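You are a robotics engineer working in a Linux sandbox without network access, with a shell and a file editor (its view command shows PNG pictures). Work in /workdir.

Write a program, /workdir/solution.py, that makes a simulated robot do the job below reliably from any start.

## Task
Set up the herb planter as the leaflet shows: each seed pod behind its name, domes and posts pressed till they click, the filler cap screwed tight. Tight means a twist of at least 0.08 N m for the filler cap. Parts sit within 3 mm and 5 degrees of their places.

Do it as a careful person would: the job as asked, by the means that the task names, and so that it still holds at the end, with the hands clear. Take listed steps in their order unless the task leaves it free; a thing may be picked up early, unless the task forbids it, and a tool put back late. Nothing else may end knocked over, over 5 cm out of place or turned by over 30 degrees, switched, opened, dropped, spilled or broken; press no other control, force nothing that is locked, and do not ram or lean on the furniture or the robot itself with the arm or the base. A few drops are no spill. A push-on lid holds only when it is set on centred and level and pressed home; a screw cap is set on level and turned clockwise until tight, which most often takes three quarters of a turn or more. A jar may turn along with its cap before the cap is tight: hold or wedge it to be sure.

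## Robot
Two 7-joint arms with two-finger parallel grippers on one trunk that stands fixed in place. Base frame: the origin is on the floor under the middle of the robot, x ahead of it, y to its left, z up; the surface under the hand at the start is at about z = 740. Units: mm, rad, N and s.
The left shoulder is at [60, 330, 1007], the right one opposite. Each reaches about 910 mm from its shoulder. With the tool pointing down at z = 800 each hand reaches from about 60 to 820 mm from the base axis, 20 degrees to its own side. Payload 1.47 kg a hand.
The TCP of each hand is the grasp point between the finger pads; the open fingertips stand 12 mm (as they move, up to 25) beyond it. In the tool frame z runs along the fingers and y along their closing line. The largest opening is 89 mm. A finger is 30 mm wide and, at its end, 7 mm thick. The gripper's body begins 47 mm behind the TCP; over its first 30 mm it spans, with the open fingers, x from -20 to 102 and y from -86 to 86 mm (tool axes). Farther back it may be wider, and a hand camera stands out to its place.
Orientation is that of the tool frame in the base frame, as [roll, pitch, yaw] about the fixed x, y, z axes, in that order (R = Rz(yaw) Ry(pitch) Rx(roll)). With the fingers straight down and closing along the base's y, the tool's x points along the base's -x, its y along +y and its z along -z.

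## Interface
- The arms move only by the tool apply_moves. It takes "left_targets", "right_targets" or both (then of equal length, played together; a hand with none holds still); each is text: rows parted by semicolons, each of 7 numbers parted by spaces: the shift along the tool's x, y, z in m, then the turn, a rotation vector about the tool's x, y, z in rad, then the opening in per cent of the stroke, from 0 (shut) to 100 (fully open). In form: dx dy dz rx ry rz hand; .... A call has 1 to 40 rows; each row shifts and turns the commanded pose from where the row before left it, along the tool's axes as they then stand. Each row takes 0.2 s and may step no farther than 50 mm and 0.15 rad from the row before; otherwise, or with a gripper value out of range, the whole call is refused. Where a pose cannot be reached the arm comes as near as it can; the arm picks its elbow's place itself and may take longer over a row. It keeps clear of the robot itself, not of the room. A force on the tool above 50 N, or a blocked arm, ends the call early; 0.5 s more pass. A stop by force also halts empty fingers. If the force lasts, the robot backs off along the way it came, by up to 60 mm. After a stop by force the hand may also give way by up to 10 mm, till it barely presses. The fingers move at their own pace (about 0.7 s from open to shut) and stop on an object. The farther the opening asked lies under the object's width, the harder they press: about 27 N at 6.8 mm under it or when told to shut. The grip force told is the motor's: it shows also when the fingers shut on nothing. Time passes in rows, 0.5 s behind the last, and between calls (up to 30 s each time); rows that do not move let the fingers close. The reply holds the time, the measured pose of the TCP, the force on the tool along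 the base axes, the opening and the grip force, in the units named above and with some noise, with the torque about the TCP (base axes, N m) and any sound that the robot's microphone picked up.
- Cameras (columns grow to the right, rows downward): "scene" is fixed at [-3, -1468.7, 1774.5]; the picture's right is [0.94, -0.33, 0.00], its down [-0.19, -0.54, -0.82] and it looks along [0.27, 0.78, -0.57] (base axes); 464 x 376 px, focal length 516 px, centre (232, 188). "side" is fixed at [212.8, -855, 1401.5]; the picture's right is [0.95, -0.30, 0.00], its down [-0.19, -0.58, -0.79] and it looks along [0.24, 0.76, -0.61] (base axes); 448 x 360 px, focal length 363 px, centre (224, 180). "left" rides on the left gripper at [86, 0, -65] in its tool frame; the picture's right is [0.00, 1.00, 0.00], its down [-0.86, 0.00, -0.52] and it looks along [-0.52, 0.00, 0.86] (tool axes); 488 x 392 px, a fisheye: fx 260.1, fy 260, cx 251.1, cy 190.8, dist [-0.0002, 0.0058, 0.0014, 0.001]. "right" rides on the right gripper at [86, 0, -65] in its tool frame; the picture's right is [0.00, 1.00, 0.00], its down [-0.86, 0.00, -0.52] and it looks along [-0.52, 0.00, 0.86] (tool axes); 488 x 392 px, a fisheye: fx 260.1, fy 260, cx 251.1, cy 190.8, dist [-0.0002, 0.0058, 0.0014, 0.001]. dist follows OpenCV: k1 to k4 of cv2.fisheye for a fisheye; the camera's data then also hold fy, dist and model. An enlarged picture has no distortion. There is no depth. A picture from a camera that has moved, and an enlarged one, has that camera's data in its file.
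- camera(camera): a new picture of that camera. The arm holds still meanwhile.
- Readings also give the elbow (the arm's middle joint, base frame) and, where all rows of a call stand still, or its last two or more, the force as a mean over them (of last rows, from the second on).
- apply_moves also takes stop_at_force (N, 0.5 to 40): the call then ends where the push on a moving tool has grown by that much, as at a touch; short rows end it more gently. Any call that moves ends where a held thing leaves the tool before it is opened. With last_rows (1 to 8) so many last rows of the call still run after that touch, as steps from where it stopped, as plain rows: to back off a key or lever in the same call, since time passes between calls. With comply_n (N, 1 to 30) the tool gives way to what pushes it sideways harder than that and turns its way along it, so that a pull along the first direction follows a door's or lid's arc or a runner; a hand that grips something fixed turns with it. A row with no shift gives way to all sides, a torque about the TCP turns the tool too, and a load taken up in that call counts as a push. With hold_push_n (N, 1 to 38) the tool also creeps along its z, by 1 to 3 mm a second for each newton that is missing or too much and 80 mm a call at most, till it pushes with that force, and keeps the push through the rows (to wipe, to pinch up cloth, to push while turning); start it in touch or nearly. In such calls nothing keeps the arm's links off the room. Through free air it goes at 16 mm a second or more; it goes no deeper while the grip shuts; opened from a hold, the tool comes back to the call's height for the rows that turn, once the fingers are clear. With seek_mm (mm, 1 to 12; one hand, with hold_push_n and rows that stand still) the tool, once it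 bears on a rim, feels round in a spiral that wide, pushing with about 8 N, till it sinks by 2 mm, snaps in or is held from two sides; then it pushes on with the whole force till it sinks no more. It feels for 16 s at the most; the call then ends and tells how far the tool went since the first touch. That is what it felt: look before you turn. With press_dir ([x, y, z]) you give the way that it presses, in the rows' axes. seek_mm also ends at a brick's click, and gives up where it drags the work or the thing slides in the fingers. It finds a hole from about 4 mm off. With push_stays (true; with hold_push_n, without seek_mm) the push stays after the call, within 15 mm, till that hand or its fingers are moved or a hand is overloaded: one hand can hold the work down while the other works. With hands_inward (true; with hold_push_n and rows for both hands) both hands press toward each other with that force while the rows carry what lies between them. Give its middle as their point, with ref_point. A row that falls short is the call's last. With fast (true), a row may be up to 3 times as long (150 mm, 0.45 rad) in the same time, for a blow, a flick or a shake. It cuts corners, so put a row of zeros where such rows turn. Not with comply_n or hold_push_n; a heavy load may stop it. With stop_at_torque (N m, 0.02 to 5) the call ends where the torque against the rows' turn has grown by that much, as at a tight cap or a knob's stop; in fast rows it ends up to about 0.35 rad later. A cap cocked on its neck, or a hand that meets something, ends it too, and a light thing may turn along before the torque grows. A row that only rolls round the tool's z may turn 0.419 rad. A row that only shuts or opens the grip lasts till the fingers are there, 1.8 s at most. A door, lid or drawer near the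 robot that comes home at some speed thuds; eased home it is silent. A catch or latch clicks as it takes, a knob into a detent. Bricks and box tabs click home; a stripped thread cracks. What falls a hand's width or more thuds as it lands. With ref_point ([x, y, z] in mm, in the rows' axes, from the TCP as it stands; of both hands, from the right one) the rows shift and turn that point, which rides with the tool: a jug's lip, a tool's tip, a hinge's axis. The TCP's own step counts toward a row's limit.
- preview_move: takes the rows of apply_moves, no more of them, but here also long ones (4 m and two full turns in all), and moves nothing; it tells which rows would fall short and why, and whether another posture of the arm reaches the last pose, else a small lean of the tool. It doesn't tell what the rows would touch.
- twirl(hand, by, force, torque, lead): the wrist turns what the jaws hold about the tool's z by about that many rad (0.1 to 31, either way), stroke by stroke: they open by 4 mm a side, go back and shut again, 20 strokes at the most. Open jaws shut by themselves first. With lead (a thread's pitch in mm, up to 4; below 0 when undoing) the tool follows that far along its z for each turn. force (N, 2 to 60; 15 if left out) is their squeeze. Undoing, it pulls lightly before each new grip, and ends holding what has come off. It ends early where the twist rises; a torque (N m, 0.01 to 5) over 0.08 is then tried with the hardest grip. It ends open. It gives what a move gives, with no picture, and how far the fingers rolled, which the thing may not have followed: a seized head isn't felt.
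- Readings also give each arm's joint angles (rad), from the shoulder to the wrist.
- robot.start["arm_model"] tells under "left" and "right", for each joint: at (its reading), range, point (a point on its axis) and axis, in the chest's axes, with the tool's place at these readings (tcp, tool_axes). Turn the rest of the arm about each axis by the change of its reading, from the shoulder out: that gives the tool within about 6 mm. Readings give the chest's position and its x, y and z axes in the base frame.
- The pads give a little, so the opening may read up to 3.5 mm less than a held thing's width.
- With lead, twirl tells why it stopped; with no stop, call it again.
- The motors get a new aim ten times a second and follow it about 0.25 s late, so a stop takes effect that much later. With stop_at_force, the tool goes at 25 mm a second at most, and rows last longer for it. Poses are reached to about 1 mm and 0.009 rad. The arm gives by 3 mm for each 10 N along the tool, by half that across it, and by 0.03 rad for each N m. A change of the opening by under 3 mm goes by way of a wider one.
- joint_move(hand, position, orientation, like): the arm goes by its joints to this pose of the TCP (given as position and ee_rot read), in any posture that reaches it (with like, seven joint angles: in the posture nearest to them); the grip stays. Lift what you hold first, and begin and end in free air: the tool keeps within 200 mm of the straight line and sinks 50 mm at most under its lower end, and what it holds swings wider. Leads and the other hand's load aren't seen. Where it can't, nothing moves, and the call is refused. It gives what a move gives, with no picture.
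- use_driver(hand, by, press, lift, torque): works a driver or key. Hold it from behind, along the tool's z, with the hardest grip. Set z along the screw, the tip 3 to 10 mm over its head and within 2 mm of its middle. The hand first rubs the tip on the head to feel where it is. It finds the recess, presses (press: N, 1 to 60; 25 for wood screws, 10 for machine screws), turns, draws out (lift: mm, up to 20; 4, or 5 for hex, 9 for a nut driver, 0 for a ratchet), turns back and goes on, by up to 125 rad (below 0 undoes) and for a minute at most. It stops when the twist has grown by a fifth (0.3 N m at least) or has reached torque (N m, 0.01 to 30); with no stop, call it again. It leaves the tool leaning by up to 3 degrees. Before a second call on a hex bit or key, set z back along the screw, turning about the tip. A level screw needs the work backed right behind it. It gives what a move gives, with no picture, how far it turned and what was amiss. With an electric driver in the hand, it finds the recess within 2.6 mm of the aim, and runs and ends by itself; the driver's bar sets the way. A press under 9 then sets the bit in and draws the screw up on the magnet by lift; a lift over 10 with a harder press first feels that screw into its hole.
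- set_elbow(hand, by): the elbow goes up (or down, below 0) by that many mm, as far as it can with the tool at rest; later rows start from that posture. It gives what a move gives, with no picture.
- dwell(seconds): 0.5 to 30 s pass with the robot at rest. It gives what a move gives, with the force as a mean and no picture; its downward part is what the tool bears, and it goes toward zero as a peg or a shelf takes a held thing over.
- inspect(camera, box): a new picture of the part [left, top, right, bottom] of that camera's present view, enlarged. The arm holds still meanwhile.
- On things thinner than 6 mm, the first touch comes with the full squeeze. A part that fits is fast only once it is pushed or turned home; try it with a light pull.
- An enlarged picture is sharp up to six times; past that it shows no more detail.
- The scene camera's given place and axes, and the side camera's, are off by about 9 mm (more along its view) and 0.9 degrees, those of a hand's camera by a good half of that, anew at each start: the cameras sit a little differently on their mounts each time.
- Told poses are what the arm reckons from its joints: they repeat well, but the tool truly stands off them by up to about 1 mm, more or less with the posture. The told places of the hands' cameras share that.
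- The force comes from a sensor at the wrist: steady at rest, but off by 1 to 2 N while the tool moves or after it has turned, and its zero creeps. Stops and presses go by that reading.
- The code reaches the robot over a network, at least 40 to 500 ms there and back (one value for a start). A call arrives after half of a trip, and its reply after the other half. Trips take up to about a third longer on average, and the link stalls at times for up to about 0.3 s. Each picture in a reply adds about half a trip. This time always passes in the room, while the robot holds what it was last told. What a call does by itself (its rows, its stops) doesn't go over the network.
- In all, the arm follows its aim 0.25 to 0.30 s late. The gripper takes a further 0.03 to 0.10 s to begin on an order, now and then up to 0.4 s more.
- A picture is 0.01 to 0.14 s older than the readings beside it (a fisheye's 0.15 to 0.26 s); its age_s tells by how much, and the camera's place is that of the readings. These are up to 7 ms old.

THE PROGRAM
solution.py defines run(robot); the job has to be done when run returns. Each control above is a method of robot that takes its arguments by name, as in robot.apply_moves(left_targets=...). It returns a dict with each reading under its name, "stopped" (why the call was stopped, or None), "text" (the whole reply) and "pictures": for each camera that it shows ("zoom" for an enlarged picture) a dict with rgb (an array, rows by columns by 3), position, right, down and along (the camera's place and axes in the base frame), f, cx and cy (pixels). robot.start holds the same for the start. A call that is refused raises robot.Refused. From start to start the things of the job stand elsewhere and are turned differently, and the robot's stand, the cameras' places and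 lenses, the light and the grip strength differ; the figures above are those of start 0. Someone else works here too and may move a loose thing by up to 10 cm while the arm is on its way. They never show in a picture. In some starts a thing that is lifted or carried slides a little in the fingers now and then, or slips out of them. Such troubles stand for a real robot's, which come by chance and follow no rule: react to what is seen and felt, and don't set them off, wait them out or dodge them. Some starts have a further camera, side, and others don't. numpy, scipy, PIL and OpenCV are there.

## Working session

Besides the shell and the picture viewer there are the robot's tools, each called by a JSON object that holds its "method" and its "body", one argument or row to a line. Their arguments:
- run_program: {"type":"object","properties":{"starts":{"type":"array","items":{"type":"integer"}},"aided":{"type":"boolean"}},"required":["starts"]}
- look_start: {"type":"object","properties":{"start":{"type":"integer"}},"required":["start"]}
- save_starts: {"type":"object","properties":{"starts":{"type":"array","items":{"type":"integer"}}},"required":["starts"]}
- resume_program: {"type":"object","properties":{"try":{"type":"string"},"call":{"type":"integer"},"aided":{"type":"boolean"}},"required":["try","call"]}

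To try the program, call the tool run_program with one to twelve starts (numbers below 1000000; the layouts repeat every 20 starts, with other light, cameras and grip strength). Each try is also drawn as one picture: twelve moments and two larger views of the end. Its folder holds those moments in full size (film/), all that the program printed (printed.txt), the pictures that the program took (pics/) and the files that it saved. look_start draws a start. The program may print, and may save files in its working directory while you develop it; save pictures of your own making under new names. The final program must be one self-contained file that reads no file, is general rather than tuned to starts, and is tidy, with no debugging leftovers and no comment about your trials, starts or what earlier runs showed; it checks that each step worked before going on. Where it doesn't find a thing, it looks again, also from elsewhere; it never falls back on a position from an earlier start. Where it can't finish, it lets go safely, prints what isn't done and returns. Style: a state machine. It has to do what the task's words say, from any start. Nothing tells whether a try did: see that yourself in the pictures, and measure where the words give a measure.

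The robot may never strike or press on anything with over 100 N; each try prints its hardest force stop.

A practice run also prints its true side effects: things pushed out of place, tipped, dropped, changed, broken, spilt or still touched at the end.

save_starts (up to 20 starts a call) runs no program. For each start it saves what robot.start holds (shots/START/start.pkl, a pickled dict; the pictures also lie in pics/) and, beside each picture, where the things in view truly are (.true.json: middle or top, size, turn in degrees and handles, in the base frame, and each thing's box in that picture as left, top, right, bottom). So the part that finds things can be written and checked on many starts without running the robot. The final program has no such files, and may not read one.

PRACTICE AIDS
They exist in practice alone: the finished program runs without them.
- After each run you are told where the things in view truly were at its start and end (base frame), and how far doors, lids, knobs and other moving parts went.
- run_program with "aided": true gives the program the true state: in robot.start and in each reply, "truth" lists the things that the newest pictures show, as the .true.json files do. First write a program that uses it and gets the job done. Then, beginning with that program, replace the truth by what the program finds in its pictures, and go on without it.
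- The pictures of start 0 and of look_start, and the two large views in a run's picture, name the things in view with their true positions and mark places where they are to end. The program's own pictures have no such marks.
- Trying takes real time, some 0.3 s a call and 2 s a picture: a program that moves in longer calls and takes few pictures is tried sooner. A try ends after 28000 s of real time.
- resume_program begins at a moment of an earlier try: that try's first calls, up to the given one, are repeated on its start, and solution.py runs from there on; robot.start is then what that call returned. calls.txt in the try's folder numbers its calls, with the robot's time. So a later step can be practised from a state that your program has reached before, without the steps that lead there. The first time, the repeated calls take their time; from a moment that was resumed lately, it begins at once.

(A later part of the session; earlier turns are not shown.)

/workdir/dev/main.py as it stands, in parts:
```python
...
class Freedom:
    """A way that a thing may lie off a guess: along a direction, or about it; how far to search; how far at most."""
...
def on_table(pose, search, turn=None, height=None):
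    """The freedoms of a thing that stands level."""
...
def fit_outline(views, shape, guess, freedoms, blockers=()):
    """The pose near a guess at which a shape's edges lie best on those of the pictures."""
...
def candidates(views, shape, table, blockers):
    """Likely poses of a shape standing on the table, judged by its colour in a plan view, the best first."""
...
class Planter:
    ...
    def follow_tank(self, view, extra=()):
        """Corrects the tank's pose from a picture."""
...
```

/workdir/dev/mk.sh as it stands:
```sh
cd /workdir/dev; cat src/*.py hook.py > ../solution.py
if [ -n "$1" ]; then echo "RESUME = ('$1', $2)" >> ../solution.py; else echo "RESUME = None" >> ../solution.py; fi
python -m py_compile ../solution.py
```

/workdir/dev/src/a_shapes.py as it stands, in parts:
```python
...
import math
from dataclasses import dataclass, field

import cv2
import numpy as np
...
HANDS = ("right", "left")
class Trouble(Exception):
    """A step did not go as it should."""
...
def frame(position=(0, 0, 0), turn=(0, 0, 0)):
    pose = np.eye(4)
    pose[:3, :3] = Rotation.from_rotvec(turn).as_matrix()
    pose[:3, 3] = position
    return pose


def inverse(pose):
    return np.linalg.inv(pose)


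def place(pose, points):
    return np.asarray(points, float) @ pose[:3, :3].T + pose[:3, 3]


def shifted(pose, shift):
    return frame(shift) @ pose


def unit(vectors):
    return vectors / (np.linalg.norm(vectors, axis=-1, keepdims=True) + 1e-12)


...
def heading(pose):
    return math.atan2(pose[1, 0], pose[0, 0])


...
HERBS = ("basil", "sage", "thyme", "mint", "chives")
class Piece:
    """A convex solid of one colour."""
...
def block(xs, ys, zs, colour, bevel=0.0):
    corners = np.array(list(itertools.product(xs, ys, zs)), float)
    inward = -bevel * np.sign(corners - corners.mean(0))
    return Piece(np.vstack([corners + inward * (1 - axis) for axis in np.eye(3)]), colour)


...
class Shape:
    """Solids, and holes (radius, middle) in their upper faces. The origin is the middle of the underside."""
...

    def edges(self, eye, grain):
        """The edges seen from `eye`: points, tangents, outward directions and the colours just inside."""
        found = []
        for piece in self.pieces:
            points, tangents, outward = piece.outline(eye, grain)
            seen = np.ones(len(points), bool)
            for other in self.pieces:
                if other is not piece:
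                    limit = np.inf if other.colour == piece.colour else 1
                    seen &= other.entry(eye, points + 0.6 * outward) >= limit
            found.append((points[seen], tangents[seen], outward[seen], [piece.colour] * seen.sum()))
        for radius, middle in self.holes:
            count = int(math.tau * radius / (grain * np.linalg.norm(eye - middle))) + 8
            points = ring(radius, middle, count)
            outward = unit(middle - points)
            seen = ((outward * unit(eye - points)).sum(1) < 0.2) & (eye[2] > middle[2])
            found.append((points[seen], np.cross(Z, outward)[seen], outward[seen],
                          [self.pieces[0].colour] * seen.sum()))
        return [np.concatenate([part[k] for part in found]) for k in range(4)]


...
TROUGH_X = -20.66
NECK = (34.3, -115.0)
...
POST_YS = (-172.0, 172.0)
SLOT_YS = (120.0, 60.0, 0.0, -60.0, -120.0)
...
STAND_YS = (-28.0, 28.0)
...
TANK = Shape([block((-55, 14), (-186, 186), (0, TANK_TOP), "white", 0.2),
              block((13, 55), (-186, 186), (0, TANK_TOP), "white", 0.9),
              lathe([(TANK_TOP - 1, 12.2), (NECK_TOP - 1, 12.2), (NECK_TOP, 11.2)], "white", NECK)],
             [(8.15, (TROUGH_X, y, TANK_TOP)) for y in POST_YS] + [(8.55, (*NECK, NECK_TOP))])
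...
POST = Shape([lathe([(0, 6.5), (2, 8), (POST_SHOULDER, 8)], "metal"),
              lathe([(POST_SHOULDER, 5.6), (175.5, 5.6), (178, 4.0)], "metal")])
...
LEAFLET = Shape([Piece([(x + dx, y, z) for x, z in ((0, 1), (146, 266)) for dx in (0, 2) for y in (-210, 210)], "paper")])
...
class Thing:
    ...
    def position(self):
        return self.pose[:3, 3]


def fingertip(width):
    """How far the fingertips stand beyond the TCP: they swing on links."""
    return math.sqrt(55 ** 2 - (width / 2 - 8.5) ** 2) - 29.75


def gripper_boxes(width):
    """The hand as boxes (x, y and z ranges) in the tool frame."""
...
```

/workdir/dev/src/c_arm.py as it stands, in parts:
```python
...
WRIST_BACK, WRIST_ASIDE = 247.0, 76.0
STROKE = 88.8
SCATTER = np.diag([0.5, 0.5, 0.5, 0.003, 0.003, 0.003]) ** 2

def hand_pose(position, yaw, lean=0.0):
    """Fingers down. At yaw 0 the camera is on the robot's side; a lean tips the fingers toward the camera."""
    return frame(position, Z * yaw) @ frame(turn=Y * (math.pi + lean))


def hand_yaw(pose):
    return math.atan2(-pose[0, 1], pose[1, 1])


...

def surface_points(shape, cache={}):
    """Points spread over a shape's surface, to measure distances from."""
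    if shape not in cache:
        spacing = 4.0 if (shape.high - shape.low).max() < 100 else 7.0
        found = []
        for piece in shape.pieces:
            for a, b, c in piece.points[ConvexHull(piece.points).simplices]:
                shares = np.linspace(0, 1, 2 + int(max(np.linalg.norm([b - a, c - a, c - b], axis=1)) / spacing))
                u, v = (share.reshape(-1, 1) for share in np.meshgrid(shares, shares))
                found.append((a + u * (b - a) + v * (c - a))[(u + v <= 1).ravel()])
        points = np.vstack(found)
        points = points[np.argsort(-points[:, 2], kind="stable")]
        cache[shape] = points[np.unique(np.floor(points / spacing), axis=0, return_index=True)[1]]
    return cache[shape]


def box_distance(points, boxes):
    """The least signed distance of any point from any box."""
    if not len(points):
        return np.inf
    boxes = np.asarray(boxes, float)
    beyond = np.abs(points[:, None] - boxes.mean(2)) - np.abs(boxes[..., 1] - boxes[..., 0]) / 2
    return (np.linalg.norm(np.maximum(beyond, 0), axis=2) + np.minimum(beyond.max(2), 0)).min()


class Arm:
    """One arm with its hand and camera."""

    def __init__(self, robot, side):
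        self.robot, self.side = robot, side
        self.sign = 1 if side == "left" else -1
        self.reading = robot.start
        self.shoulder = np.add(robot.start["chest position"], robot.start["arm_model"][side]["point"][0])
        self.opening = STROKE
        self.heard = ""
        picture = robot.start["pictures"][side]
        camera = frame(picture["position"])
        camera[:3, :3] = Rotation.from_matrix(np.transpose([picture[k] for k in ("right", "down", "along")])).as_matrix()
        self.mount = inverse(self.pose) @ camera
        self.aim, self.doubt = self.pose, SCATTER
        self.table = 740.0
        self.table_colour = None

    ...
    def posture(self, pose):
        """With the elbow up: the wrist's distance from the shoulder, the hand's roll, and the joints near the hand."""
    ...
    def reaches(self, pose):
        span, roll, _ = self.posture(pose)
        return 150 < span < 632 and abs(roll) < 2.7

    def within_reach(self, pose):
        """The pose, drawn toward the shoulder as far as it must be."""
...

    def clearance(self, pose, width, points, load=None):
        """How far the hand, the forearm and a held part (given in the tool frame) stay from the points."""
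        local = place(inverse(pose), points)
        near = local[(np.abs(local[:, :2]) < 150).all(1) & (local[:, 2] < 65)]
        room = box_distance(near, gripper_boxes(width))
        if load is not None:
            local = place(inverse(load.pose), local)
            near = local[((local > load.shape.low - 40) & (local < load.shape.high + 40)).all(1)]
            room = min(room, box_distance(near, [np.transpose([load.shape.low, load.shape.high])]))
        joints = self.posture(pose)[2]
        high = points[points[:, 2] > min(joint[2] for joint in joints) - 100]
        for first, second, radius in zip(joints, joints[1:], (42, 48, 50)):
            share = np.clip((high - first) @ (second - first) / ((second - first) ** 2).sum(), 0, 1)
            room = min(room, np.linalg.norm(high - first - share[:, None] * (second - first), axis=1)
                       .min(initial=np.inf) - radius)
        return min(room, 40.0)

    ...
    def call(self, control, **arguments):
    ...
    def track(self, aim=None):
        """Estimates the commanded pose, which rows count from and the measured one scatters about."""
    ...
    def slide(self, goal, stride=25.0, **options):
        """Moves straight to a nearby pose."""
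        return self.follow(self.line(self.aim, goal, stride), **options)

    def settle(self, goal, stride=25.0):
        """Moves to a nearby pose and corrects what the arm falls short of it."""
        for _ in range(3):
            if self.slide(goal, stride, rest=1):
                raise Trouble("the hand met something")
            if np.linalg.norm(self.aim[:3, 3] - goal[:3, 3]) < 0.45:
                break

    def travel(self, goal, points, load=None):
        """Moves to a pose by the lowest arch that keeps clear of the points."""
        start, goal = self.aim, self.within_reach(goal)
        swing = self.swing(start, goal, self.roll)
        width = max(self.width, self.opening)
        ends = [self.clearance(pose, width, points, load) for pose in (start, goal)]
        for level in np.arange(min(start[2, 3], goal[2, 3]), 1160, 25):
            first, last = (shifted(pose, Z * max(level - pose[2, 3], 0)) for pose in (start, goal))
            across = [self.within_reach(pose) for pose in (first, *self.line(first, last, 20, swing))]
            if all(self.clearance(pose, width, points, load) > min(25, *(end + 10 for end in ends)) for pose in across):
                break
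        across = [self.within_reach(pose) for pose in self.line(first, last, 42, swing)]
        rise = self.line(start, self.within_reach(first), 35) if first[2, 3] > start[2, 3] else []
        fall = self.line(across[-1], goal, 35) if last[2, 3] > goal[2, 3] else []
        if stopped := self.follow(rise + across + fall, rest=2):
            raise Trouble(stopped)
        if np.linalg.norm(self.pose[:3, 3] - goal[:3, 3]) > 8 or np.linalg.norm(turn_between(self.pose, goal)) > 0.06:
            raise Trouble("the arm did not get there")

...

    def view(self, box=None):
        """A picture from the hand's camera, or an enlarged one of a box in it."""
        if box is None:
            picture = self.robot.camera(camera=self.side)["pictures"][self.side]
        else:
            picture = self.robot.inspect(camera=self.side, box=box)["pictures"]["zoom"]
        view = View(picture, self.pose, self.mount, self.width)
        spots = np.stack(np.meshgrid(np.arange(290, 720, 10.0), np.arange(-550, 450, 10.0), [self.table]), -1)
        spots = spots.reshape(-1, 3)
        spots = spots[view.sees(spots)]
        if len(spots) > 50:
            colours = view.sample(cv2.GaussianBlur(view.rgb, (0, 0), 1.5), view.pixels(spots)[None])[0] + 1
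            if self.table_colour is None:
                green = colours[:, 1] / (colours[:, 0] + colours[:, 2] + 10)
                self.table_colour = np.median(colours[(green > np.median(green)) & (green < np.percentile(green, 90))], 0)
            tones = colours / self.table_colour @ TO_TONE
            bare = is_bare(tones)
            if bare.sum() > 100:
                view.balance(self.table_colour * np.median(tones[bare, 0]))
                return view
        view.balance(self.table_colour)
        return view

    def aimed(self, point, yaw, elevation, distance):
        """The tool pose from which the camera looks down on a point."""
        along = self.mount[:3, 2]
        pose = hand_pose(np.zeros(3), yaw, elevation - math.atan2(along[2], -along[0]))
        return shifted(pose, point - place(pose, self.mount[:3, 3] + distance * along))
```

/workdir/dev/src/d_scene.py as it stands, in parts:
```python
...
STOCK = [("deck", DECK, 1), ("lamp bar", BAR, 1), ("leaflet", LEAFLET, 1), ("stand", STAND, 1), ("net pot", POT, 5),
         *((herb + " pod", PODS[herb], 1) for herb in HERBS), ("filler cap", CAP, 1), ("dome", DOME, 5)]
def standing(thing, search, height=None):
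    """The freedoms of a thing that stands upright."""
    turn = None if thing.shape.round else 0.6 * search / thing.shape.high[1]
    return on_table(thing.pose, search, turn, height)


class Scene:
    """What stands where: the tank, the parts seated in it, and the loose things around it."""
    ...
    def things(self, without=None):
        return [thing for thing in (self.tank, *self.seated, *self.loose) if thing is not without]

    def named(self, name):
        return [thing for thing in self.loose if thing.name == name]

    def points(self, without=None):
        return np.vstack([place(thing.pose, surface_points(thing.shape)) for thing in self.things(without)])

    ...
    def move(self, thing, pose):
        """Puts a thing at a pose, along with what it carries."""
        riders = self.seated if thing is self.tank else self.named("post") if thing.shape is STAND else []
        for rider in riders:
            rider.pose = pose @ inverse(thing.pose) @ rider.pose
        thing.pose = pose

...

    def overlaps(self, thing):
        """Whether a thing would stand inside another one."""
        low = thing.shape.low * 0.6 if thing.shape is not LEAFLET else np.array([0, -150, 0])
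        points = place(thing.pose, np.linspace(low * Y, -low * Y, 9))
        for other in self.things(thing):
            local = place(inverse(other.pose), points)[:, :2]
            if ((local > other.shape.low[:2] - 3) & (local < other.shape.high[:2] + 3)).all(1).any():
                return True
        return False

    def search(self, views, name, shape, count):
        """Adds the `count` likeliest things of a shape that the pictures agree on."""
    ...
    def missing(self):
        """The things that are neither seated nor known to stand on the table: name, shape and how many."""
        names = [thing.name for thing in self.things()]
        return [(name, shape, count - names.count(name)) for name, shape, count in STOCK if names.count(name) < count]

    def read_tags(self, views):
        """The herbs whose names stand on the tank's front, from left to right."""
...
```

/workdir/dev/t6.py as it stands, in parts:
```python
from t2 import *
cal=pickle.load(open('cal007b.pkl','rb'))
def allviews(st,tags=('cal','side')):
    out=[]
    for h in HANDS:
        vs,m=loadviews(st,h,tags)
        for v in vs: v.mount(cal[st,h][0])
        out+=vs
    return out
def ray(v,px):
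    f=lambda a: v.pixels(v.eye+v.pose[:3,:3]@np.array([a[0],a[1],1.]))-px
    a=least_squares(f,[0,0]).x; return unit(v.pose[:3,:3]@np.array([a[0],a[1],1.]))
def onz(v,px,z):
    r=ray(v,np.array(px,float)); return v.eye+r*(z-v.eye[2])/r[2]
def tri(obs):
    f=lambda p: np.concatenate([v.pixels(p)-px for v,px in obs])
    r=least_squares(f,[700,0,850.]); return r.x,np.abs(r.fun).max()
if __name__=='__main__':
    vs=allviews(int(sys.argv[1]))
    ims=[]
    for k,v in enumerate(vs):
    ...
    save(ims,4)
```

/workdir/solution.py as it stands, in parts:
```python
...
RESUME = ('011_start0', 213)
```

View /workdir/dev/v.png

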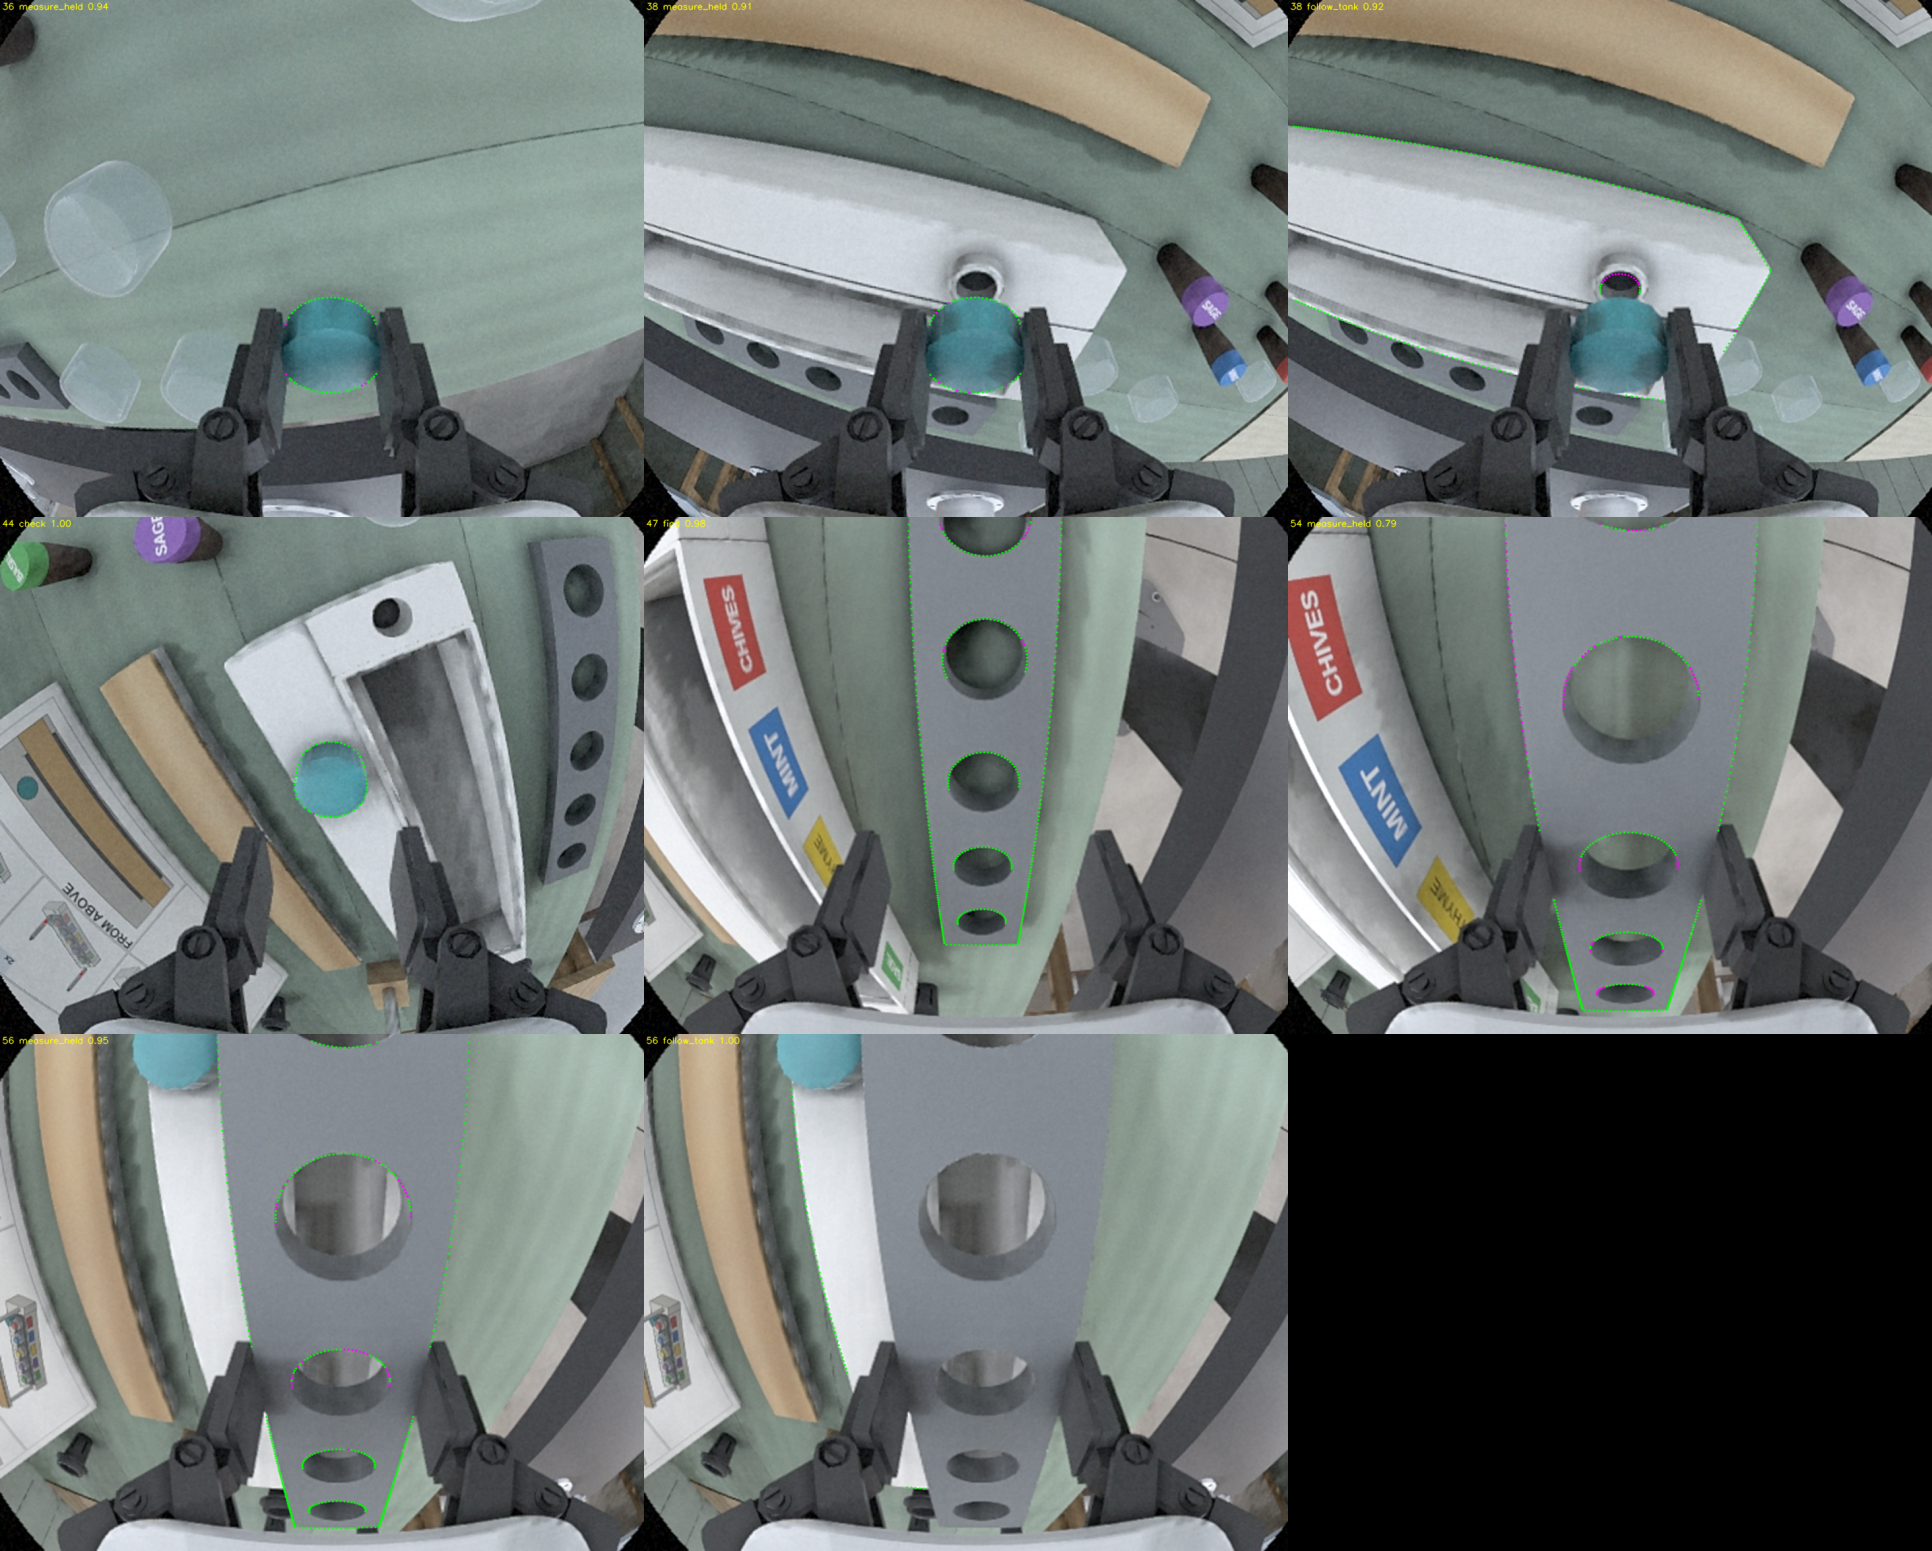

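```bash
cd /workdir/dev; cp -r src src_old1; python - <<'E'
import re
a=open('src/a_shapes.py').read()
a=a.replace("from dataclasses import dataclass, field\n","from dataclasses import dataclass, field\nfrom functools import cached_property\n")
a=a.replace('''    def edges(self, eye, grain):
        """The edges seen from''','''    @cached_property
    def surface(self):
        """Points spread over the surface, to measure distances from."""
        spacing = 4.0 if (self.high - self.low).max() < 100 else 7.0
        found = []
        for piece in self.pieces:
            for a, b, c in piece.points[ConvexHull(piece.points).simplices]:
                shares = np.linspace(0, 1, 2 + int(max(np.linalg.norm([b - a, c - a, c - b], axis=1)) / spacing))
                u, v = (share.reshape(-1, 1) for share in np.meshgrid(shares, shares))
                found.append((a + u * (b - a) + v * (c - a))[(u + v <= 1).ravel()])
        points = np.vstack(found)
        points = points[np.argsort(-points[:, 2], kind="stable")]
        return points[np.unique(np.floor(points / spacing), axis=0, return_index=True)[1]]

    def edges(self, eye, grain):
        """The edges seen from''')
a=a.replace('''        return self.pose[:3, 3]


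def fingertip''','''        return self.pose[:3, 3]


def surface_points(things):
    return np.vstack([np.zeros((0, 3)), *(place(thing.pose, thing.shape.surface) for thing in things)])


def fingertip''')
open('src/a_shapes.py','w').write(a)

c=open('src/c_arm.py').read()
i=c.index('def surface_points'); j=c.index('def box_distance')
c=c[:i]+c[j:]
c=c.replace("STROKE = 88.8\n","LINK_RADII = (42, 48, 50)\nSTROKE = 88.8\n")
c=c.replace('''    """One arm with its hand and camera."""''','''    """One arm with its hand and camera. `load` is the part that it holds, posed in the tool frame."""''')
c=c.replace('''        self.heard = ""
        picture''','''        self.load = None
        self.heard = ""
        picture''')
c=c.replace('''    def clearance(self, pose, width, points, load=None):
        """How far the hand, the forearm and a held part (given in the tool frame) stay from the points."""''','''    def things(self):
        """The hand, the forearm and the load as they stand."""
        joints = place(inverse(self.pose), self.posture(self.pose)[2])
        ball = unit(np.array([corner for corner in itertools.product((-1, 0, 1), repeat=3) if any(corner)]))
        links = [Piece(np.vstack([first + radius * ball, second + radius * ball]), "white")
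                 for first, second, radius in zip(joints, joints[1:], LINK_RADII)]
        body = Thing("arm", Shape([block(*box, "finger") for box in gripper_boxes(self.width)] + links), self.pose)
        return [body, Thing(self.load.name, self.load.shape, self.pose @ self.load.pose)] if self.load else [body]

    def clearance(self, pose, width, points):
        """How far the hand, the forearm and the load stay from the points."""
        load = self.load''')
c=c.replace("zip(joints, joints[1:], (42, 48, 50))","zip(joints, joints[1:], LINK_RADII)")
c=c.replace("def travel(self, goal, points, load=None):","def travel(self, goal, points):").replace("self.clearance(pose, width, points, load)","self.clearance(pose, width, points)")
c=c.rstrip('\n')+'\n'
open('src/c_arm.py','w').write(c)

d=open('src/d_scene.py').read()
d=d.replace('''        return np.vstack([place(thing.pose, surface_points(thing.shape)) for thing in self.things(without)])''','''        return surface_points(self.things(without))''')
d=d.replace('''    def overlaps(self, thing):''','''    def follow_tank(self, views, extra=()):
        """Corrects the tank's pose by the little that it may be off."""
        tank = self.tank
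        freedoms = [Freedom(X, 4, 2.0), Freedom(Y, 4, 2.0), Freedom(Z, 0.02, 0.01, tank.position.copy()), Freedom(Z, 0, 0.7)]
        fit = self.fit(views, tank, freedoms, extra)
        if fit.quality < 0.5:
            raise Trouble("the tank is not where it was")
        self.move(tank, fit.pose)

    def locate_tank(self, views, extra=()):
        """Finds the tank again, wherever it stands."""
        tank, before, fits = self.tank, self.tank.pose, []
        for guess in (before, *itertools.islice(candidates(views, TANK, self.table, extra), 2)):
            self.move(tank, guess)
            fits.append(self.fit(views, tank, on_table(guess, 14, 0.06, 1.0), extra))
        best = max(fits, key=lambda fit: fit.quality)
        self.move(tank, best.pose if best.quality > 0.55 else before)
        if best.quality <= 0.55:
            raise Trouble("the tank cannot be made out")

    def overlaps(self, thing):''')
d='\n'+d.lstrip('\n').join(['\n',''])
open('src/d_scene.py','w').write(d)
E
cat > src/e_job.py <<'E'


# ---------------------------------------------------------------- the job

@dataclass(frozen=True)
class Kind:
    """How a kind of part is held and seated. Heights count from the part's underside."""
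    width: float        # between the fingers
    tips: float         # height of the fingertips
    hold: float         # height of the middle of the grip
    seat: float         # height of the underside above the table, once it is seated
    entry: float        # how far it sinks into or over what takes it
    drop: float = 0.0   # the last of that way, left to its weight where the fingers have no room
    clicks: bool = False
    leans: tuple = (0.0, 0.15, -0.15, 0.3, -0.3, 0.45)


CAP_KIND = Kind(33.6, 3.5, 10.0, 60.5, 10.5, leans=(0.0,))
DECK_KIND = Kind(58.0, 7.5, 12.5, 54.0, 6.0, leans=(0.0,))
POT_KIND = Kind(47.0, 35.0, 43.5, 28.0, 42.0, drop=9.0)
POD_KIND = Kind(26.7, 49.0, 56.0, 30.5, 51.0, drop=4.0)
DOME_KIND = Kind(46.8, 8.0, 18.0, 73.0, 8.5, clicks=True)
POST_KIND = Kind(16.0, 132.0, 148.0, 32.0, 28.0, clicks=True)
BAR_KIND = Kind(48.0, 4.0, 13.0, 196.0, 14.0)

SPARE = 14.0        # how much wider than a part the fingers open
HOVER = 68.0        # a lift that takes the fingers or a part over the loose parts
CAP_TORQUE = 0.13
PATIENCE = 6        # setbacks that one job may have


@dataclass(eq=False)
class Job:
    """A part and its spot: in the axes of the part of the job `base`, or else of the tank."""
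    name: str
    kind: Kind
    spot: tuple
    base: "Job" = None
    part: Thing = None


@dataclass
class Plan:
    """The hand and the part for a job; the hand's pose in the part's axes; the part's turn in the tank's axes."""
    arm: Arm
    part: Thing
    grip: np.ndarray
    turn: float
    drop: float


def list_jobs(herbs):
    deck = Job("deck", DECK_KIND, (TROUGH_X, 0))
    pots = [Job("net pot", POT_KIND, (0, y), deck) for y in SLOT_YS]
    pods = [Job(herb + " pod", POD_KIND, (0, 0), pot) for herb, pot in zip(herbs, pots)]
    domes = [Job("dome", DOME_KIND, (0, 0), pot) for pot in pots]
    posts = [Job("post", POST_KIND, (TROUGH_X, y)) for y in POST_YS]
    return [Job("filler cap", CAP_KIND, NECK), deck, *pots, *pods, *domes, *posts, Job("lamp bar", BAR_KIND, (TROUGH_X, 0))]


def grip_pose(kind, yaw, lean):
    """The hand's pose in a part's axes."""
    tips = kind.tips + (0 if kind.drop else 16 * abs(math.sin(lean)))
    return hand_pose((0, 0, kind.hold), yaw, lean) @ frame(Z * ((kind.hold - tips) / math.cos(lean) - fingertip(kind.width)))


class Planter:
    """The state machine. Each state is a method that returns the next one, or raises Trouble."""

    def __init__(self, robot):
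        self.arms = [Arm(robot, side) for side in HANDS]
        self.scene = None
        self.jobs = []
        self.plan = None
        self.views = []
        self.setbacks = 0

    def run(self):
        state = self.calibrate
        while state:
            try:
                state = state()
            except Trouble as trouble:
                print(f"{state.__name__} ({self.job.name if self.jobs else 'tank'}): {trouble}")
                self.setbacks += 1
                state = self.recover if self.setbacks <= PATIENCE else self.give_up

    @property
    def job(self):
        return self.jobs[0]

    # ---- moving and looking

    def other(self, arm):
        return next(other for other in self.arms if other is not arm)

    def obstacles(self, arm):
        other = self.other(arm)
        return surface_points((self.scene.things() if self.scene else []) + (other.things() if other.load else []))

    def park(self, arm):
        home = hand_pose((330, arm.sign * 580, 1080), arm.sign * 2.2)
        if np.linalg.norm(arm.pose[:3, 3] - home[:3, 3]) > 20:
            arm.travel(home, self.obstacles(arm))

    def go(self, arm, goal):
        """Sends a hand to a pose. The other one gets out of its way, unless it holds a part."""
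        if not self.other(arm).load:
            self.park(self.other(arm))
        arm.travel(goal, self.obstacles(arm))

    def look(self, arm, point, yaw, elevation, distance):
        """A picture of a point, from a slightly different side after each setback."""
        yaw += 0.25 * math.sin(2.4 * self.setbacks)
        goal = arm.aimed(np.asarray(point, float), arm.sign * yaw, math.radians(elevation), distance)
        points = self.obstacles(arm)
        while arm.clearance(arm.within_reach(goal), STROKE, points) < 25 and goal[2, 3] < 1150:
            goal = shifted(goal, Z * 15)
        arm.opening = STROKE
        self.go(arm, goal)
        return arm.view()

    def look_aside(self, arm, tank):
        """Pictures of the table on a hand's side of the tank."""
        return [self.look(arm, (x, tank[1, 3] + arm.sign * 330, 770), yaw, 85, 380) for x, yaw in ((640, 3.14), (420, 1.57))]

    def look_on(self):
        """Pictures that the free hand takes of its end of the tank, and of what the other holds over it."""
        arm = self.other(self.plan.arm)
        point = place(self.scene.tank.pose, (TROUGH_X, arm.sign * 130, 0.5 * self.job.kind.seat + 40))
        return [self.look(arm, point, yaw, 48, 330) for yaw in (4.4, 5.4)]

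    # ---- planning

    def seat_pose(self, job, turn=0.0):
        tank = self.scene.tank
        x, y, _ = place((job.base.part if job.base else tank).pose, (*job.spot, 0))
        return frame((x, y, tank.position[2] + job.kind.seat), Z * (heading(tank.pose) + turn))

    def hand_for_seat(self, height):
        """The hand's pose that holds the part at a height above its seat."""
        return shifted(self.seat_pose(self.job, self.plan.turn), Z * height) @ inverse(self.plan.arm.load.pose)

    def height(self):
        """How far the held part is above its seat."""
        return self.plan.arm.pose[2, 3] - self.hand_for_seat(0)[2, 3]

    def ways(self, part, arm):
        """For each lean the best plan to take a part to its seat with a hand, with its merit."""
        job, kind = self.job, self.job.kind
        around_part = self.scene.points(part)
        around_seat = surface_points(thing for thing in self.scene.things(part) if kind not in (CAP_KIND, DECK_KIND)
                                     and not (kind.drop and thing is job.base.part))

        def merit(pose, points, lift):
            raised = shifted(pose, Z * lift)
            if not (arm.reaches(pose) and arm.reaches(raised)):
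                return -np.inf
            room = arm.clearance(pose, kind.width + SPARE, points)
            span, roll, _ = arm.posture(raised)
            return min(room, 12) - 8 * max(3 - room, 0) - 0.1 * max(span - 590, 0) - 0.5 * roll ** 2

        for lean in kind.leans:
            drop = kind.drop and kind.drop + 16 * abs(math.sin(lean))
            yaws = np.radians(np.arange(0, 360, 15) if part.shape.round else (90, 270))
            grips = [grip_pose(kind, yaw, lean) for yaw in yaws]
            seat = shifted(self.seat_pose(job), Z * drop)
            taking = np.array([merit(part.pose @ grip, around_part, HOVER) for grip in grips])
            if taking.max() == -np.inf:
                continue
            giving = np.array([merit(seat @ grip, around_seat, HOVER) for grip in grips])
            across = 3 * np.abs(np.sin(yaws)) * (kind is not CAP_KIND)
            rolls = [np.array([arm.posture(pose @ grip)[1] for grip in grips]) for pose in (part.pose, seat)]
            total = taking[:, None] + giving + across - 0.7 * np.abs(rolls[0][:, None] - rolls[1]) - 20 * abs(lean)
            take, give = np.unravel_index(total.argmax(), total.shape)
            if total.max() > -np.inf:
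                yield total.max(), Plan(arm, part, grips[take], yaws[give] - yaws[take], drop)
            if total.max() > 18 - 20 * abs(lean):
                return

    # ---- states: taking stock

    def calibrate(self):
        """Finds the tank, and from several sides of it how each hand's camera is mounted."""
        first = self.arms[self.setbacks % 2]
        view = self.look(first, (520, first.sign * 60, 770), 0.3, 63, 430)
        fits = [fit_outline([view], TANK, guess, on_table(guess, 14, 0.06, 10.0))
                for guess in itertools.islice(candidates([view], TANK, first.table, ()), 3)]
        if max((fit.quality for fit in fits), default=0) < 0.3:
            raise Trouble("it is not in view")
        tank, self.views = max(fits, key=lambda fit: fit.quality).pose, []
        for arm in (first, self.other(first)):
            views = [self.look(arm, place(tank, (0, arm.sign * 60, 50)), yaw, elevation, 330)
                     for yaw, elevation in ((0.35, 55), (1.57, 80), (3.14, 80), (4.71, 70))]
            mount, tank, quality = calibrate(views, arm.mount, tank)
            if quality < 0.8:
                raise Trouble("its pictures do not agree")
            arm.mount, arm.table = mount, tank[2, 3]
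            self.views += views + self.look_aside(arm, tank)
        scene = Scene(tank)
        self.scene, self.jobs = scene, list_jobs(scene.read_tags(self.views))
        return self.survey

    def scan(self):
        """Takes new pictures of the whole table with both hands."""
        tank, self.views, self.plan = self.scene.tank.pose, [], None
        for arm in sorted(self.arms, key=lambda arm: abs(arm.pose[1, 3])):
            self.views += [self.look(arm, place(tank, (x, arm.sign * 80, 30)), yaw, 80, 380)
                           for x, yaw in ((-80, 1.2), (80, 3.14))] + self.look_aside(arm, tank)
        self.scene.loose = [thing for thing in self.scene.loose if thing.shape is LEAFLET]
        self.scene.locate_tank(self.views)
        return self.survey

    def survey(self):
        """Finds the loose things."""
        scene = self.scene
        for name, shape, count in scene.missing():
            scene.search(self.views, name, shape, count)
        for stand in scene.named("stand"):
            for y in STAND_YS:
                post = Thing("post", POST, stand.pose @ frame((0, y, 4)))
                if scene.fit(self.views, post, standing(post, 2)).quality > 0.35:
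                    scene.loose.append(post)
        missing = [name for name, _, _ in scene.missing()]
        if not scene.named(self.job.name) or missing and not self.setbacks:
            raise Trouble("not found: " + ", ".join(missing))
        return self.choose

    def choose(self):
        """Picks the part, the hand and the grip that suit the next job best."""
        if not self.jobs:
            return self.finish
        rated = [way for part in self.scene.named(self.job.name) for arm in self.arms for way in self.ways(part, arm)]
        if not rated:
            raise Trouble("there is none that a hand can take to its place")
        self.plan = max(rated, key=lambda way: way[0])[1]
        return self.find

    # ---- states: one part

    def find(self):
        """Hovers over the part and measures where it stands."""
        arm, part = self.plan.arm, self.plan.part
        arm.opening = self.job.kind.width + SPARE
        self.go(arm, shifted(part.pose @ self.plan.grip, Z * HOVER))
        guide = self.scene.named("stand")[0] if part.shape is POST else part
        fit = self.scene.fit([arm.view()], guide, standing(guide, 6, 0.5))
        if fit.quality < 0.5:
            raise Trouble("it is not where it was")
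        self.scene.move(guide, fit.pose)
        return self.pick

    def pick(self):
        """Lowers the fingers round the part, shuts them and lifts it."""
        arm, part, kind = self.plan.arm, self.plan.part, self.job.kind
        goal = part.pose @ self.plan.grip
        arm.settle(shifted(goal, Z * (min(part.shape.height - kind.tips, 23) + 4)))
        if arm.slide(goal, 4, rest=1, stop_at_force=5):
            raise Trouble("the fingers met something")
        arm.grip(0)
        if not arm.holds(kind.width):
            raise Trouble(f"the fingers shut to {arm.width:.0f} mm")
        self.scene.loose.remove(part)
        arm.load = Thing(part.name, part.shape, inverse(arm.pose) @ part.pose)
        arm.load.pose[1, 3] = 0
        if stopped := arm.slide(shifted(arm.aim, Z * HOVER), 17):
            raise Trouble(stopped)
        return self.carry

    def carry(self):
        self.go(self.plan.arm, self.hand_for_seat(self.job.kind.entry + 28))
        return self.align if self.plan.part.shape.round else self.watch

    def measure_load(self, view):
        """Corrects how the part lies in the hand, where it may have slid and turned between the fingers."""
        arm, tool = self.plan.arm, view.tool
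        pose = tool @ arm.load.pose
        grip = place(pose, Z * self.job.kind.hold)
        for play in (1, 4):
            freedoms = [Freedom(tool[:3, 0], 3 * play, 1.5 * play), Freedom(tool[:3, 1], 0, 0.4),
                        Freedom(tool[:3, 2], 3 * play, play), Freedom(tool[:3, 1], 0.06 * play, 0.015 * play ** 2, grip)]
            fit = fit_outline([view], arm.load.shape, pose, freedoms)
            if fit.quality > 0.6:
                break
        if fit.quality < 0.4:
            raise Trouble("it cannot be made out between the fingers")
        arm.load.pose = inverse(tool) @ fit.pose

    def align(self):
        """Measures a small part and what takes it in one picture of the hand that holds it."""
        arm, base = self.plan.arm, self.job.base
        view = arm.view()
        self.measure_load(view)
        self.scene.follow_tank([view], arm.things()[1:])
        if base:
            fit = self.scene.fit([view], base.part, [Freedom(X, 0, 0.7), Freedom(Y, 0, 0.7)], arm.things()[1:])
            if fit.quality > 0.5:
                base.part.pose = fit.pose
        return self.approach

    def watch(self):
        """A long part hides the tank from the hand that holds it, so the other hand measures both."""
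        arm = self.plan.arm
        views = self.look_on()
        body, part = arm.things()
        self.scene.follow_tank(views, (body, part))
        across, along, up = part.pose[:3, :3].T
        middle = place(part.pose, Z * self.job.kind.hold)
        freedoms = [Freedom(across, 0, 1.5), Freedom(along, 12, 6.0), Freedom(up, 5, 3.0),
                    Freedom(across, 0.1, 0.1, middle), Freedom(up, 0, 0.006, middle)]
        fit = self.scene.fit(views, part, freedoms, [body])
        if fit.quality < 0.5:
            raise Trouble("the other hand cannot make it out")
        arm.load.pose = inverse(arm.pose) @ fit.pose
        return self.approach

    def approach(self):
        """Brings the part just over its seat."""
        kind = self.job.kind
        self.plan.arm.settle(self.hand_for_seat(kind.entry + 3), 10)
        return self.screw if kind is CAP_KIND else self.press if kind.clicks else self.lower

    def lower(self):
        self.plan.arm.slide(self.hand_for_seat(self.plan.drop or -2.5), 3, rest=1, stop_at_force=5)
        if self.height() > self.plan.drop + 3:
            raise Trouble("it caught on the way down")
        return self.release

    def press(self):
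        arm = self.plan.arm
        arm.heard = ""
        for depth, force in ((10, 25), (14, 38)):
            arm.slide(self.hand_for_seat(-depth), 1.5, rest=1, stop_at_force=force)
            if "snap" in arm.heard or "click" in arm.heard:
                return self.release
            if self.height() > 4:
                raise Trouble("it caught on the way down")
        raise Trouble("it did not click")

    def screw(self):
        arm = self.plan.arm
        arm.slide(self.hand_for_seat(-2), 1.5, rest=1, stop_at_force=4)
        if self.height() > 8:
            raise Trouble("it caught on the neck")
        for _ in range(3):
            stopped = arm.call("twirl", hand=arm.side, by=20, force=15, torque=CAP_TORQUE, lead=2.5)
            arm.track()
            if stopped and "torque asked" in stopped:
                return self.release
        raise Trouble("it does not get tight")

    def release(self):
        arm, job = self.plan.arm, self.job
        arm.grip(job.kind.width + 10)
        job.part, arm.load = Thing(job.name, arm.load.shape, self.seat_pose(job)), None
        arm.slide(shifted(arm.aim, Z * HOVER), 17, rest=2)
        return self.check

    def check(self):
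        """Looks whether the part sits in its place."""
        part = self.job.part
        fit = self.scene.fit([self.plan.arm.view()], part, [Freedom(X, 2, 0.7), Freedom(Y, 2, 0.7), Freedom(Z, 8, 5.0)])
        if fit.quality < 0.4 or fit.amounts[2] > 4:
            raise Trouble("it does not sit in its place")
        self.scene.seated.append(part)
        self.jobs.pop(0)
        self.plan, self.setbacks = None, 0
        return self.choose

    # ---- states: setbacks and the end

    def recover(self):
        """Backs the working hand off, and goes on with what it still holds or else from a new look at the table."""
        for arm in self.arms:
            arm.call("dwell", seconds=1.0)
            arm.track()
        if self.plan is None:
            return self.scan if self.scene else self.calibrate
        arm, kind = self.plan.arm, self.job.kind
        if not (arm.load and arm.holds(kind.width)):
            arm.load = None
            arm.grip(max(arm.width, kind.width) + 10)
        rise = self.scene.table + kind.seat + kind.entry + kind.hold + 45 - arm.pose[2, 3]
        if rise > 0:
            arm.slide(arm.within_reach(shifted(arm.aim, Z * rise)), 10, stop_at_force=15)
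        if not arm.load:
            return self.scan
        self.scene.locate_tank(self.look_on(), arm.things())
        return self.carry

    def give_up(self):
        print("Not done:", ", ".join(job.name for job in self.jobs) or "everything")
        return None

    def finish(self):
        for arm in self.arms:
            self.park(arm)
        print("The planter is set up.")
        return None


def run(robot):
    Planter(robot).run()
E
python - <<'E'
c=open('/workdir/dev/src/c_arm.py').read()
c=c.replace('''    def view(self, box=None):''','''    def holds(self, width):
        return self.opening == 0 and -4.5 < self.width - width < 1.5

    def view(self, box=None):''')
open('/workdir/dev/src/c_arm.py','w').write(c)
d=open('/workdir/dev/src/d_scene.py').read()
d=d.replace('''        return [(name, shape, count - names.count(name)) for name, shape, count in STOCK if names.count(name) < count]''','''        return [(name, shape, count - names.count(name)) for name, shape, count in STOCK if names.count(name) < count]''')
open('/workdir/dev/src/d_scene.py','w').write(d)
E
cat > hook.py <<'E'


class _Rec:
    def __init__(self, robot, resume):
        import pickle
        self._r = robot; self.Refused = robot.Refused
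        self.old = pickle.load(open('/workdir/runs/%s/log.pkl' % resume[0], 'rb'))[:resume[1] + 1] if resume else [('start', {}, robot.start)]
        self.start = self.old[0][2]; self.log = [self.old[0]]
    def __getattr__(self, name):
        def f(**k):
            if len(self.log) < len(self.old):
                n, a, r = self.old[len(self.log)]
                assert n == name, ('replay mismatch', len(self.log), n, name)
                self.log.append((n, a, r))
                if len(self.log) == len(self.old): print('--- live')
                if isinstance(r, str): raise self.Refused(r)
                return r
            try:
                r = getattr(self._r, name)(**k)
            except self.Refused as e:
                self.log.append((name, k, str(e))); raise
            self.log.append((name, k, r))
            return r
        return f

_run = run
_print = print
def run(robot):
    import pickle, time
    global print
    rec = _Rec(robot, RESUME); t = time.time()
    print = lambda *a: _print(len(rec.log) - 1, ' '.join(map(str, a))[:130])
    try:
        _run(rec)
    finally:
        _print('real', round(time.time() - t), 'cpu', round(time.process_time()), 'calls', len(rec.log))
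        pickle.dump(rec.log, open('log.pkl', 'wb'))
E
sh mk.sh; head -12 src/d_scene.py; sed -i 's/^def run(robot):\n    Planter/XX/' src/e_job.py; python - <<'E'
import sys; sys.path.insert(0,'/workdir/dev')
from t6 import *
import time
class R:
    class Refused(Exception): pass
for st in (0,14):
    R.start=pickle.load(open(f'../shots/{st}/start.pkl','rb'))
    P=Planter(R); P.views=allviews(st); P.scene=Scene(cal[st,'right'][1]); P.jobs=list_jobs(HERBS); P.survey()
    print([ (t.name,round(P.scene.fit(P.views,t,standing(t,2)).quality,2)) for t in P.scene.named('post')])
    while True:
        t=time.time()
        if P.choose()==P.finish: break
        p=P.plan; j=P.job; T=p.part.pose@p.grip; G=P.seat_pose(j,p.turn)@p.grip
        print(j.name,p.arm.side,p.part.position,'yaw %.0f -> %.0f lean %.2f'%(math.degrees(hand_yaw(T)),math.degrees(hand_yaw(G)),math.asin(T[2,0])),'room %.1f %.1f'%(p.arm.clearance(T,j.kind.width+SPARE,P.scene.points(p.part)),p.arm.clearance(shifted(G,Z*p.drop),j.kind.width+SPARE,P.scene.points())),'span %.0f %.0f'%(p.arm.posture(T)[0],p.arm.posture(G)[0]),'%.1fs'%(time.time()-t))
        P.scene.loose.remove(p.part);P.scene.seated.append(p.part);p.part.pose=P.seat_pose(j);j.part=p.part;P.jobs.pop(0)
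    t=time.time(); th=P.arms[0].things(); print(len(surface_points(th)),time.time()-t)
E
```

```text
# ---------------------------------------------------------------- the table

STOCK = [("deck", DECK, 1), ("lamp bar", BAR, 1), ("leaflet", LEAFLET, 1), ("stand", STAND, 1), ("net pot", POT, 5),
         *((herb + " pod", PODS[herb], 1) for herb in HERBS), ("filler cap", CAP, 1), ("dome", DOME, 5)]


def standing(thing, search, height=None):
    """The freedoms of a thing that stands upright."""
    turn = None if thing.shape.round else 0.6 * search / thing.shape.high[1]
    return on_table(thing.pose, search, turn, height)
[('post', np.float64(0.75)), ('post', np.float64(0.76))]
filler cap right [ 368.1  -453.54  740.  ] yaw 165 -> -156 lean -0.00 room 16.6 5.5 span 256 432 0.5s
deck left [339.19 -79.22 740.  ] yaw 91 -> 99 lean -0.00 room 14.1 4.9 span 419 468 0.0s
net pot left [466.97 227.69 740.  ] yaw 135 -> 114 lean -0.00 room 13.9 4.5 span 346 381 1.2s
net pot left [391.12 206.14 740.  ] yaw 135 -> 114 lean -0.00 room 32.1 4.5 span 280 423 1.4s
net pot left [472.05 365.51 740.  ] yaw 165 -> 114 lean -0.00 room 40.0 4.5 span 340 469 0.8s
net pot left [345.3  350.33 740.  ] yaw 165 -> 114 lean -0.00 room 40.0 4.5 span 213 517 0.4s
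net pot left [738.17 266.42 740.  ] yaw 180 -> 144 lean 0.15 room 14.7 4.5 span 567 528 0.5s
basil pod right [ 645.47 -313.25  740.  ] yaw -150 -> -96 lean -0.00 room 40.0 3.9 span 512 487 0.3s
sage pod right [ 558.61 -279.    740.  ] yaw -150 -> -111 lean -0.00 room 32.3 3.9 span 429 453 0.5s
thyme pod right [ 580.21 -422.33  740.  ] yaw -165 -> -111 lean -0.00 room 23.9 3.9 span 455 423 0.3s
mint pod right [ 517.82 -364.2   740.  ] yaw -150 -> -111 lean -0.00 room 40.0 3.9 span 387 399 0.4s
chives pod right [ 537.72 -467.88  740.  ] yaw -165 -> -126 lean -0.00 room 38.2 3.9 span 425 381 0.3s
dome right [ 449.23 -276.59  740.  ] yaw -135 -> -96 lean -0.00 room 15.5 12.6 span 317 487 2.6s
dome right [ 337.68 -382.55  740.  ] yaw -165 -> -111 lean -0.00 room 13.7 12.6 span 207 453 1.5s
dome right [ 482.78 -526.41  740.  ] yaw 180 -> -111 lean -0.00 room 40.0 12.6 span 390 423 1.4s
dome right [ 340.52 -299.92  740.  ] yaw -135 -> -111 lean -0.00 room 33.7 12.6 span 206 398 0.9s
dome right [ 427.39 -379.5   740.  ] yaw -150 -> -111 lean -0.00 room 40.0 8.0 span 295 381 0.3s
post left [552.88 199.08 744.  ] yaw 175 -> 129 lean 0.15 room 12.5 40.0 span 417 591 0.3s
post left [557.52 254.88 744.  ] yaw 145 -> 114 lean -0.00 room 40.0 40.0 span 450 382 0.1s
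lamp bar right [615.52 -44.62 740.  ] yaw -84 -> -81 lean -0.00 room 8.7 40.0 span 548 461 0.0s
7204 0.0638129711151123
[('post', np.float64(0.67)), ('post', np.float64(0.61))]
filler cap right [ 566.71 -436.95  740.  ] yaw 165 -> -165 lean -0.00 room 25.0 5.5 span 442 534 0.1s
deck right [468.4   13.54 740.  ] yaw -96 -> -90 lean -0.00 room 1.3 4.9 span 458 539 0.0s
net pot left [547.99 357.79 740.  ] yaw 150 -> 120 lean -0.00 room 40.0 4.5 span 415 470 0.7s
net pot left [449.67 426.32 740.  ] yaw 165 -> 120 lean -0.00 room 40.0 4.5 span 328 495 0.6s
net pot left [443.66 293.08 740.  ] yaw 150 -> 120 lean -0.00 room 40.0 4.5 span 312 524 0.5s
net pot left [636.5  267.38 740.  ] yaw 135 -> 105 lean -0.00 room 22.5 4.5 span 505 558 0.3s
net pot left [771.84 360.17 740.  ] yaw 165 -> 120 lean 0.30 room 40.0 4.4 span 567 524 0.3s
basil pod right [ 581.91 -328.91  740.  ] yaw -150 -> -105 lean -0.00 room 40.0 3.9 span 449 615 0.2s
sage pod right [ 689.19 -271.64  740.  ] yaw -150 -> -105 lean -0.00 room 16.6 3.9 span 558 577 0.2s
thyme pod right [ 759.82 -353.83  740.  ] yaw 180 -> -120 lean 0.15 room 23.6 5.4 span 587 506 0.2s
mint pod right [ 706.3  -333.41  740.  ] yaw -150 -> -120 lean -0.00 room 37.3 3.9 span 573 511 0.2s
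chives pod right [ 670.39 -401.55  740.  ] yaw -150 -> -105 lean -0.00 room 40.0 3.9 span 541 485 0.1s
dome left [ 490.08 -187.73  740.  ] yaw 60 -> 90 lean -0.00 room 15.4 12.6 span 597 473 2.0s
dome right [ 436.79 -465.57  740.  ] yaw -165 -> -105 lean -0.00 room 33.2 12.6 span 325 577 1.6s
dome right [ 446.38 -359.71  740.  ] yaw -150 -> -105 lean -0.00 room 33.2 12.6 span 312 542 1.8s
dome right [ 444.23 -255.24  740.  ] yaw -135 -> -105 lean -0.00 room 28.3 12.6 span 316 511 1.2s
dome right [ 576.46 -222.93  740.  ] yaw 105 -> 120 lean -0.00 room 18.8 8.0 span 452 485 0.5s
post left [810.5  254.65 744.  ] yaw 175 -> 135 lean 0.30 room 17.3 40.0 span 615 571 0.1s
post left [834.42 204.02 744.  ] yaw 160 -> 135 lean 0.45 room 40.0 40.0 span 611 382 0.1s
lamp bar right [713.35  -1.12 740.  ] yaw -94 -> -90 lean 0.30 room 3.9 40.0 span 620 531 0.1s
7230 0.06153225898742676
```

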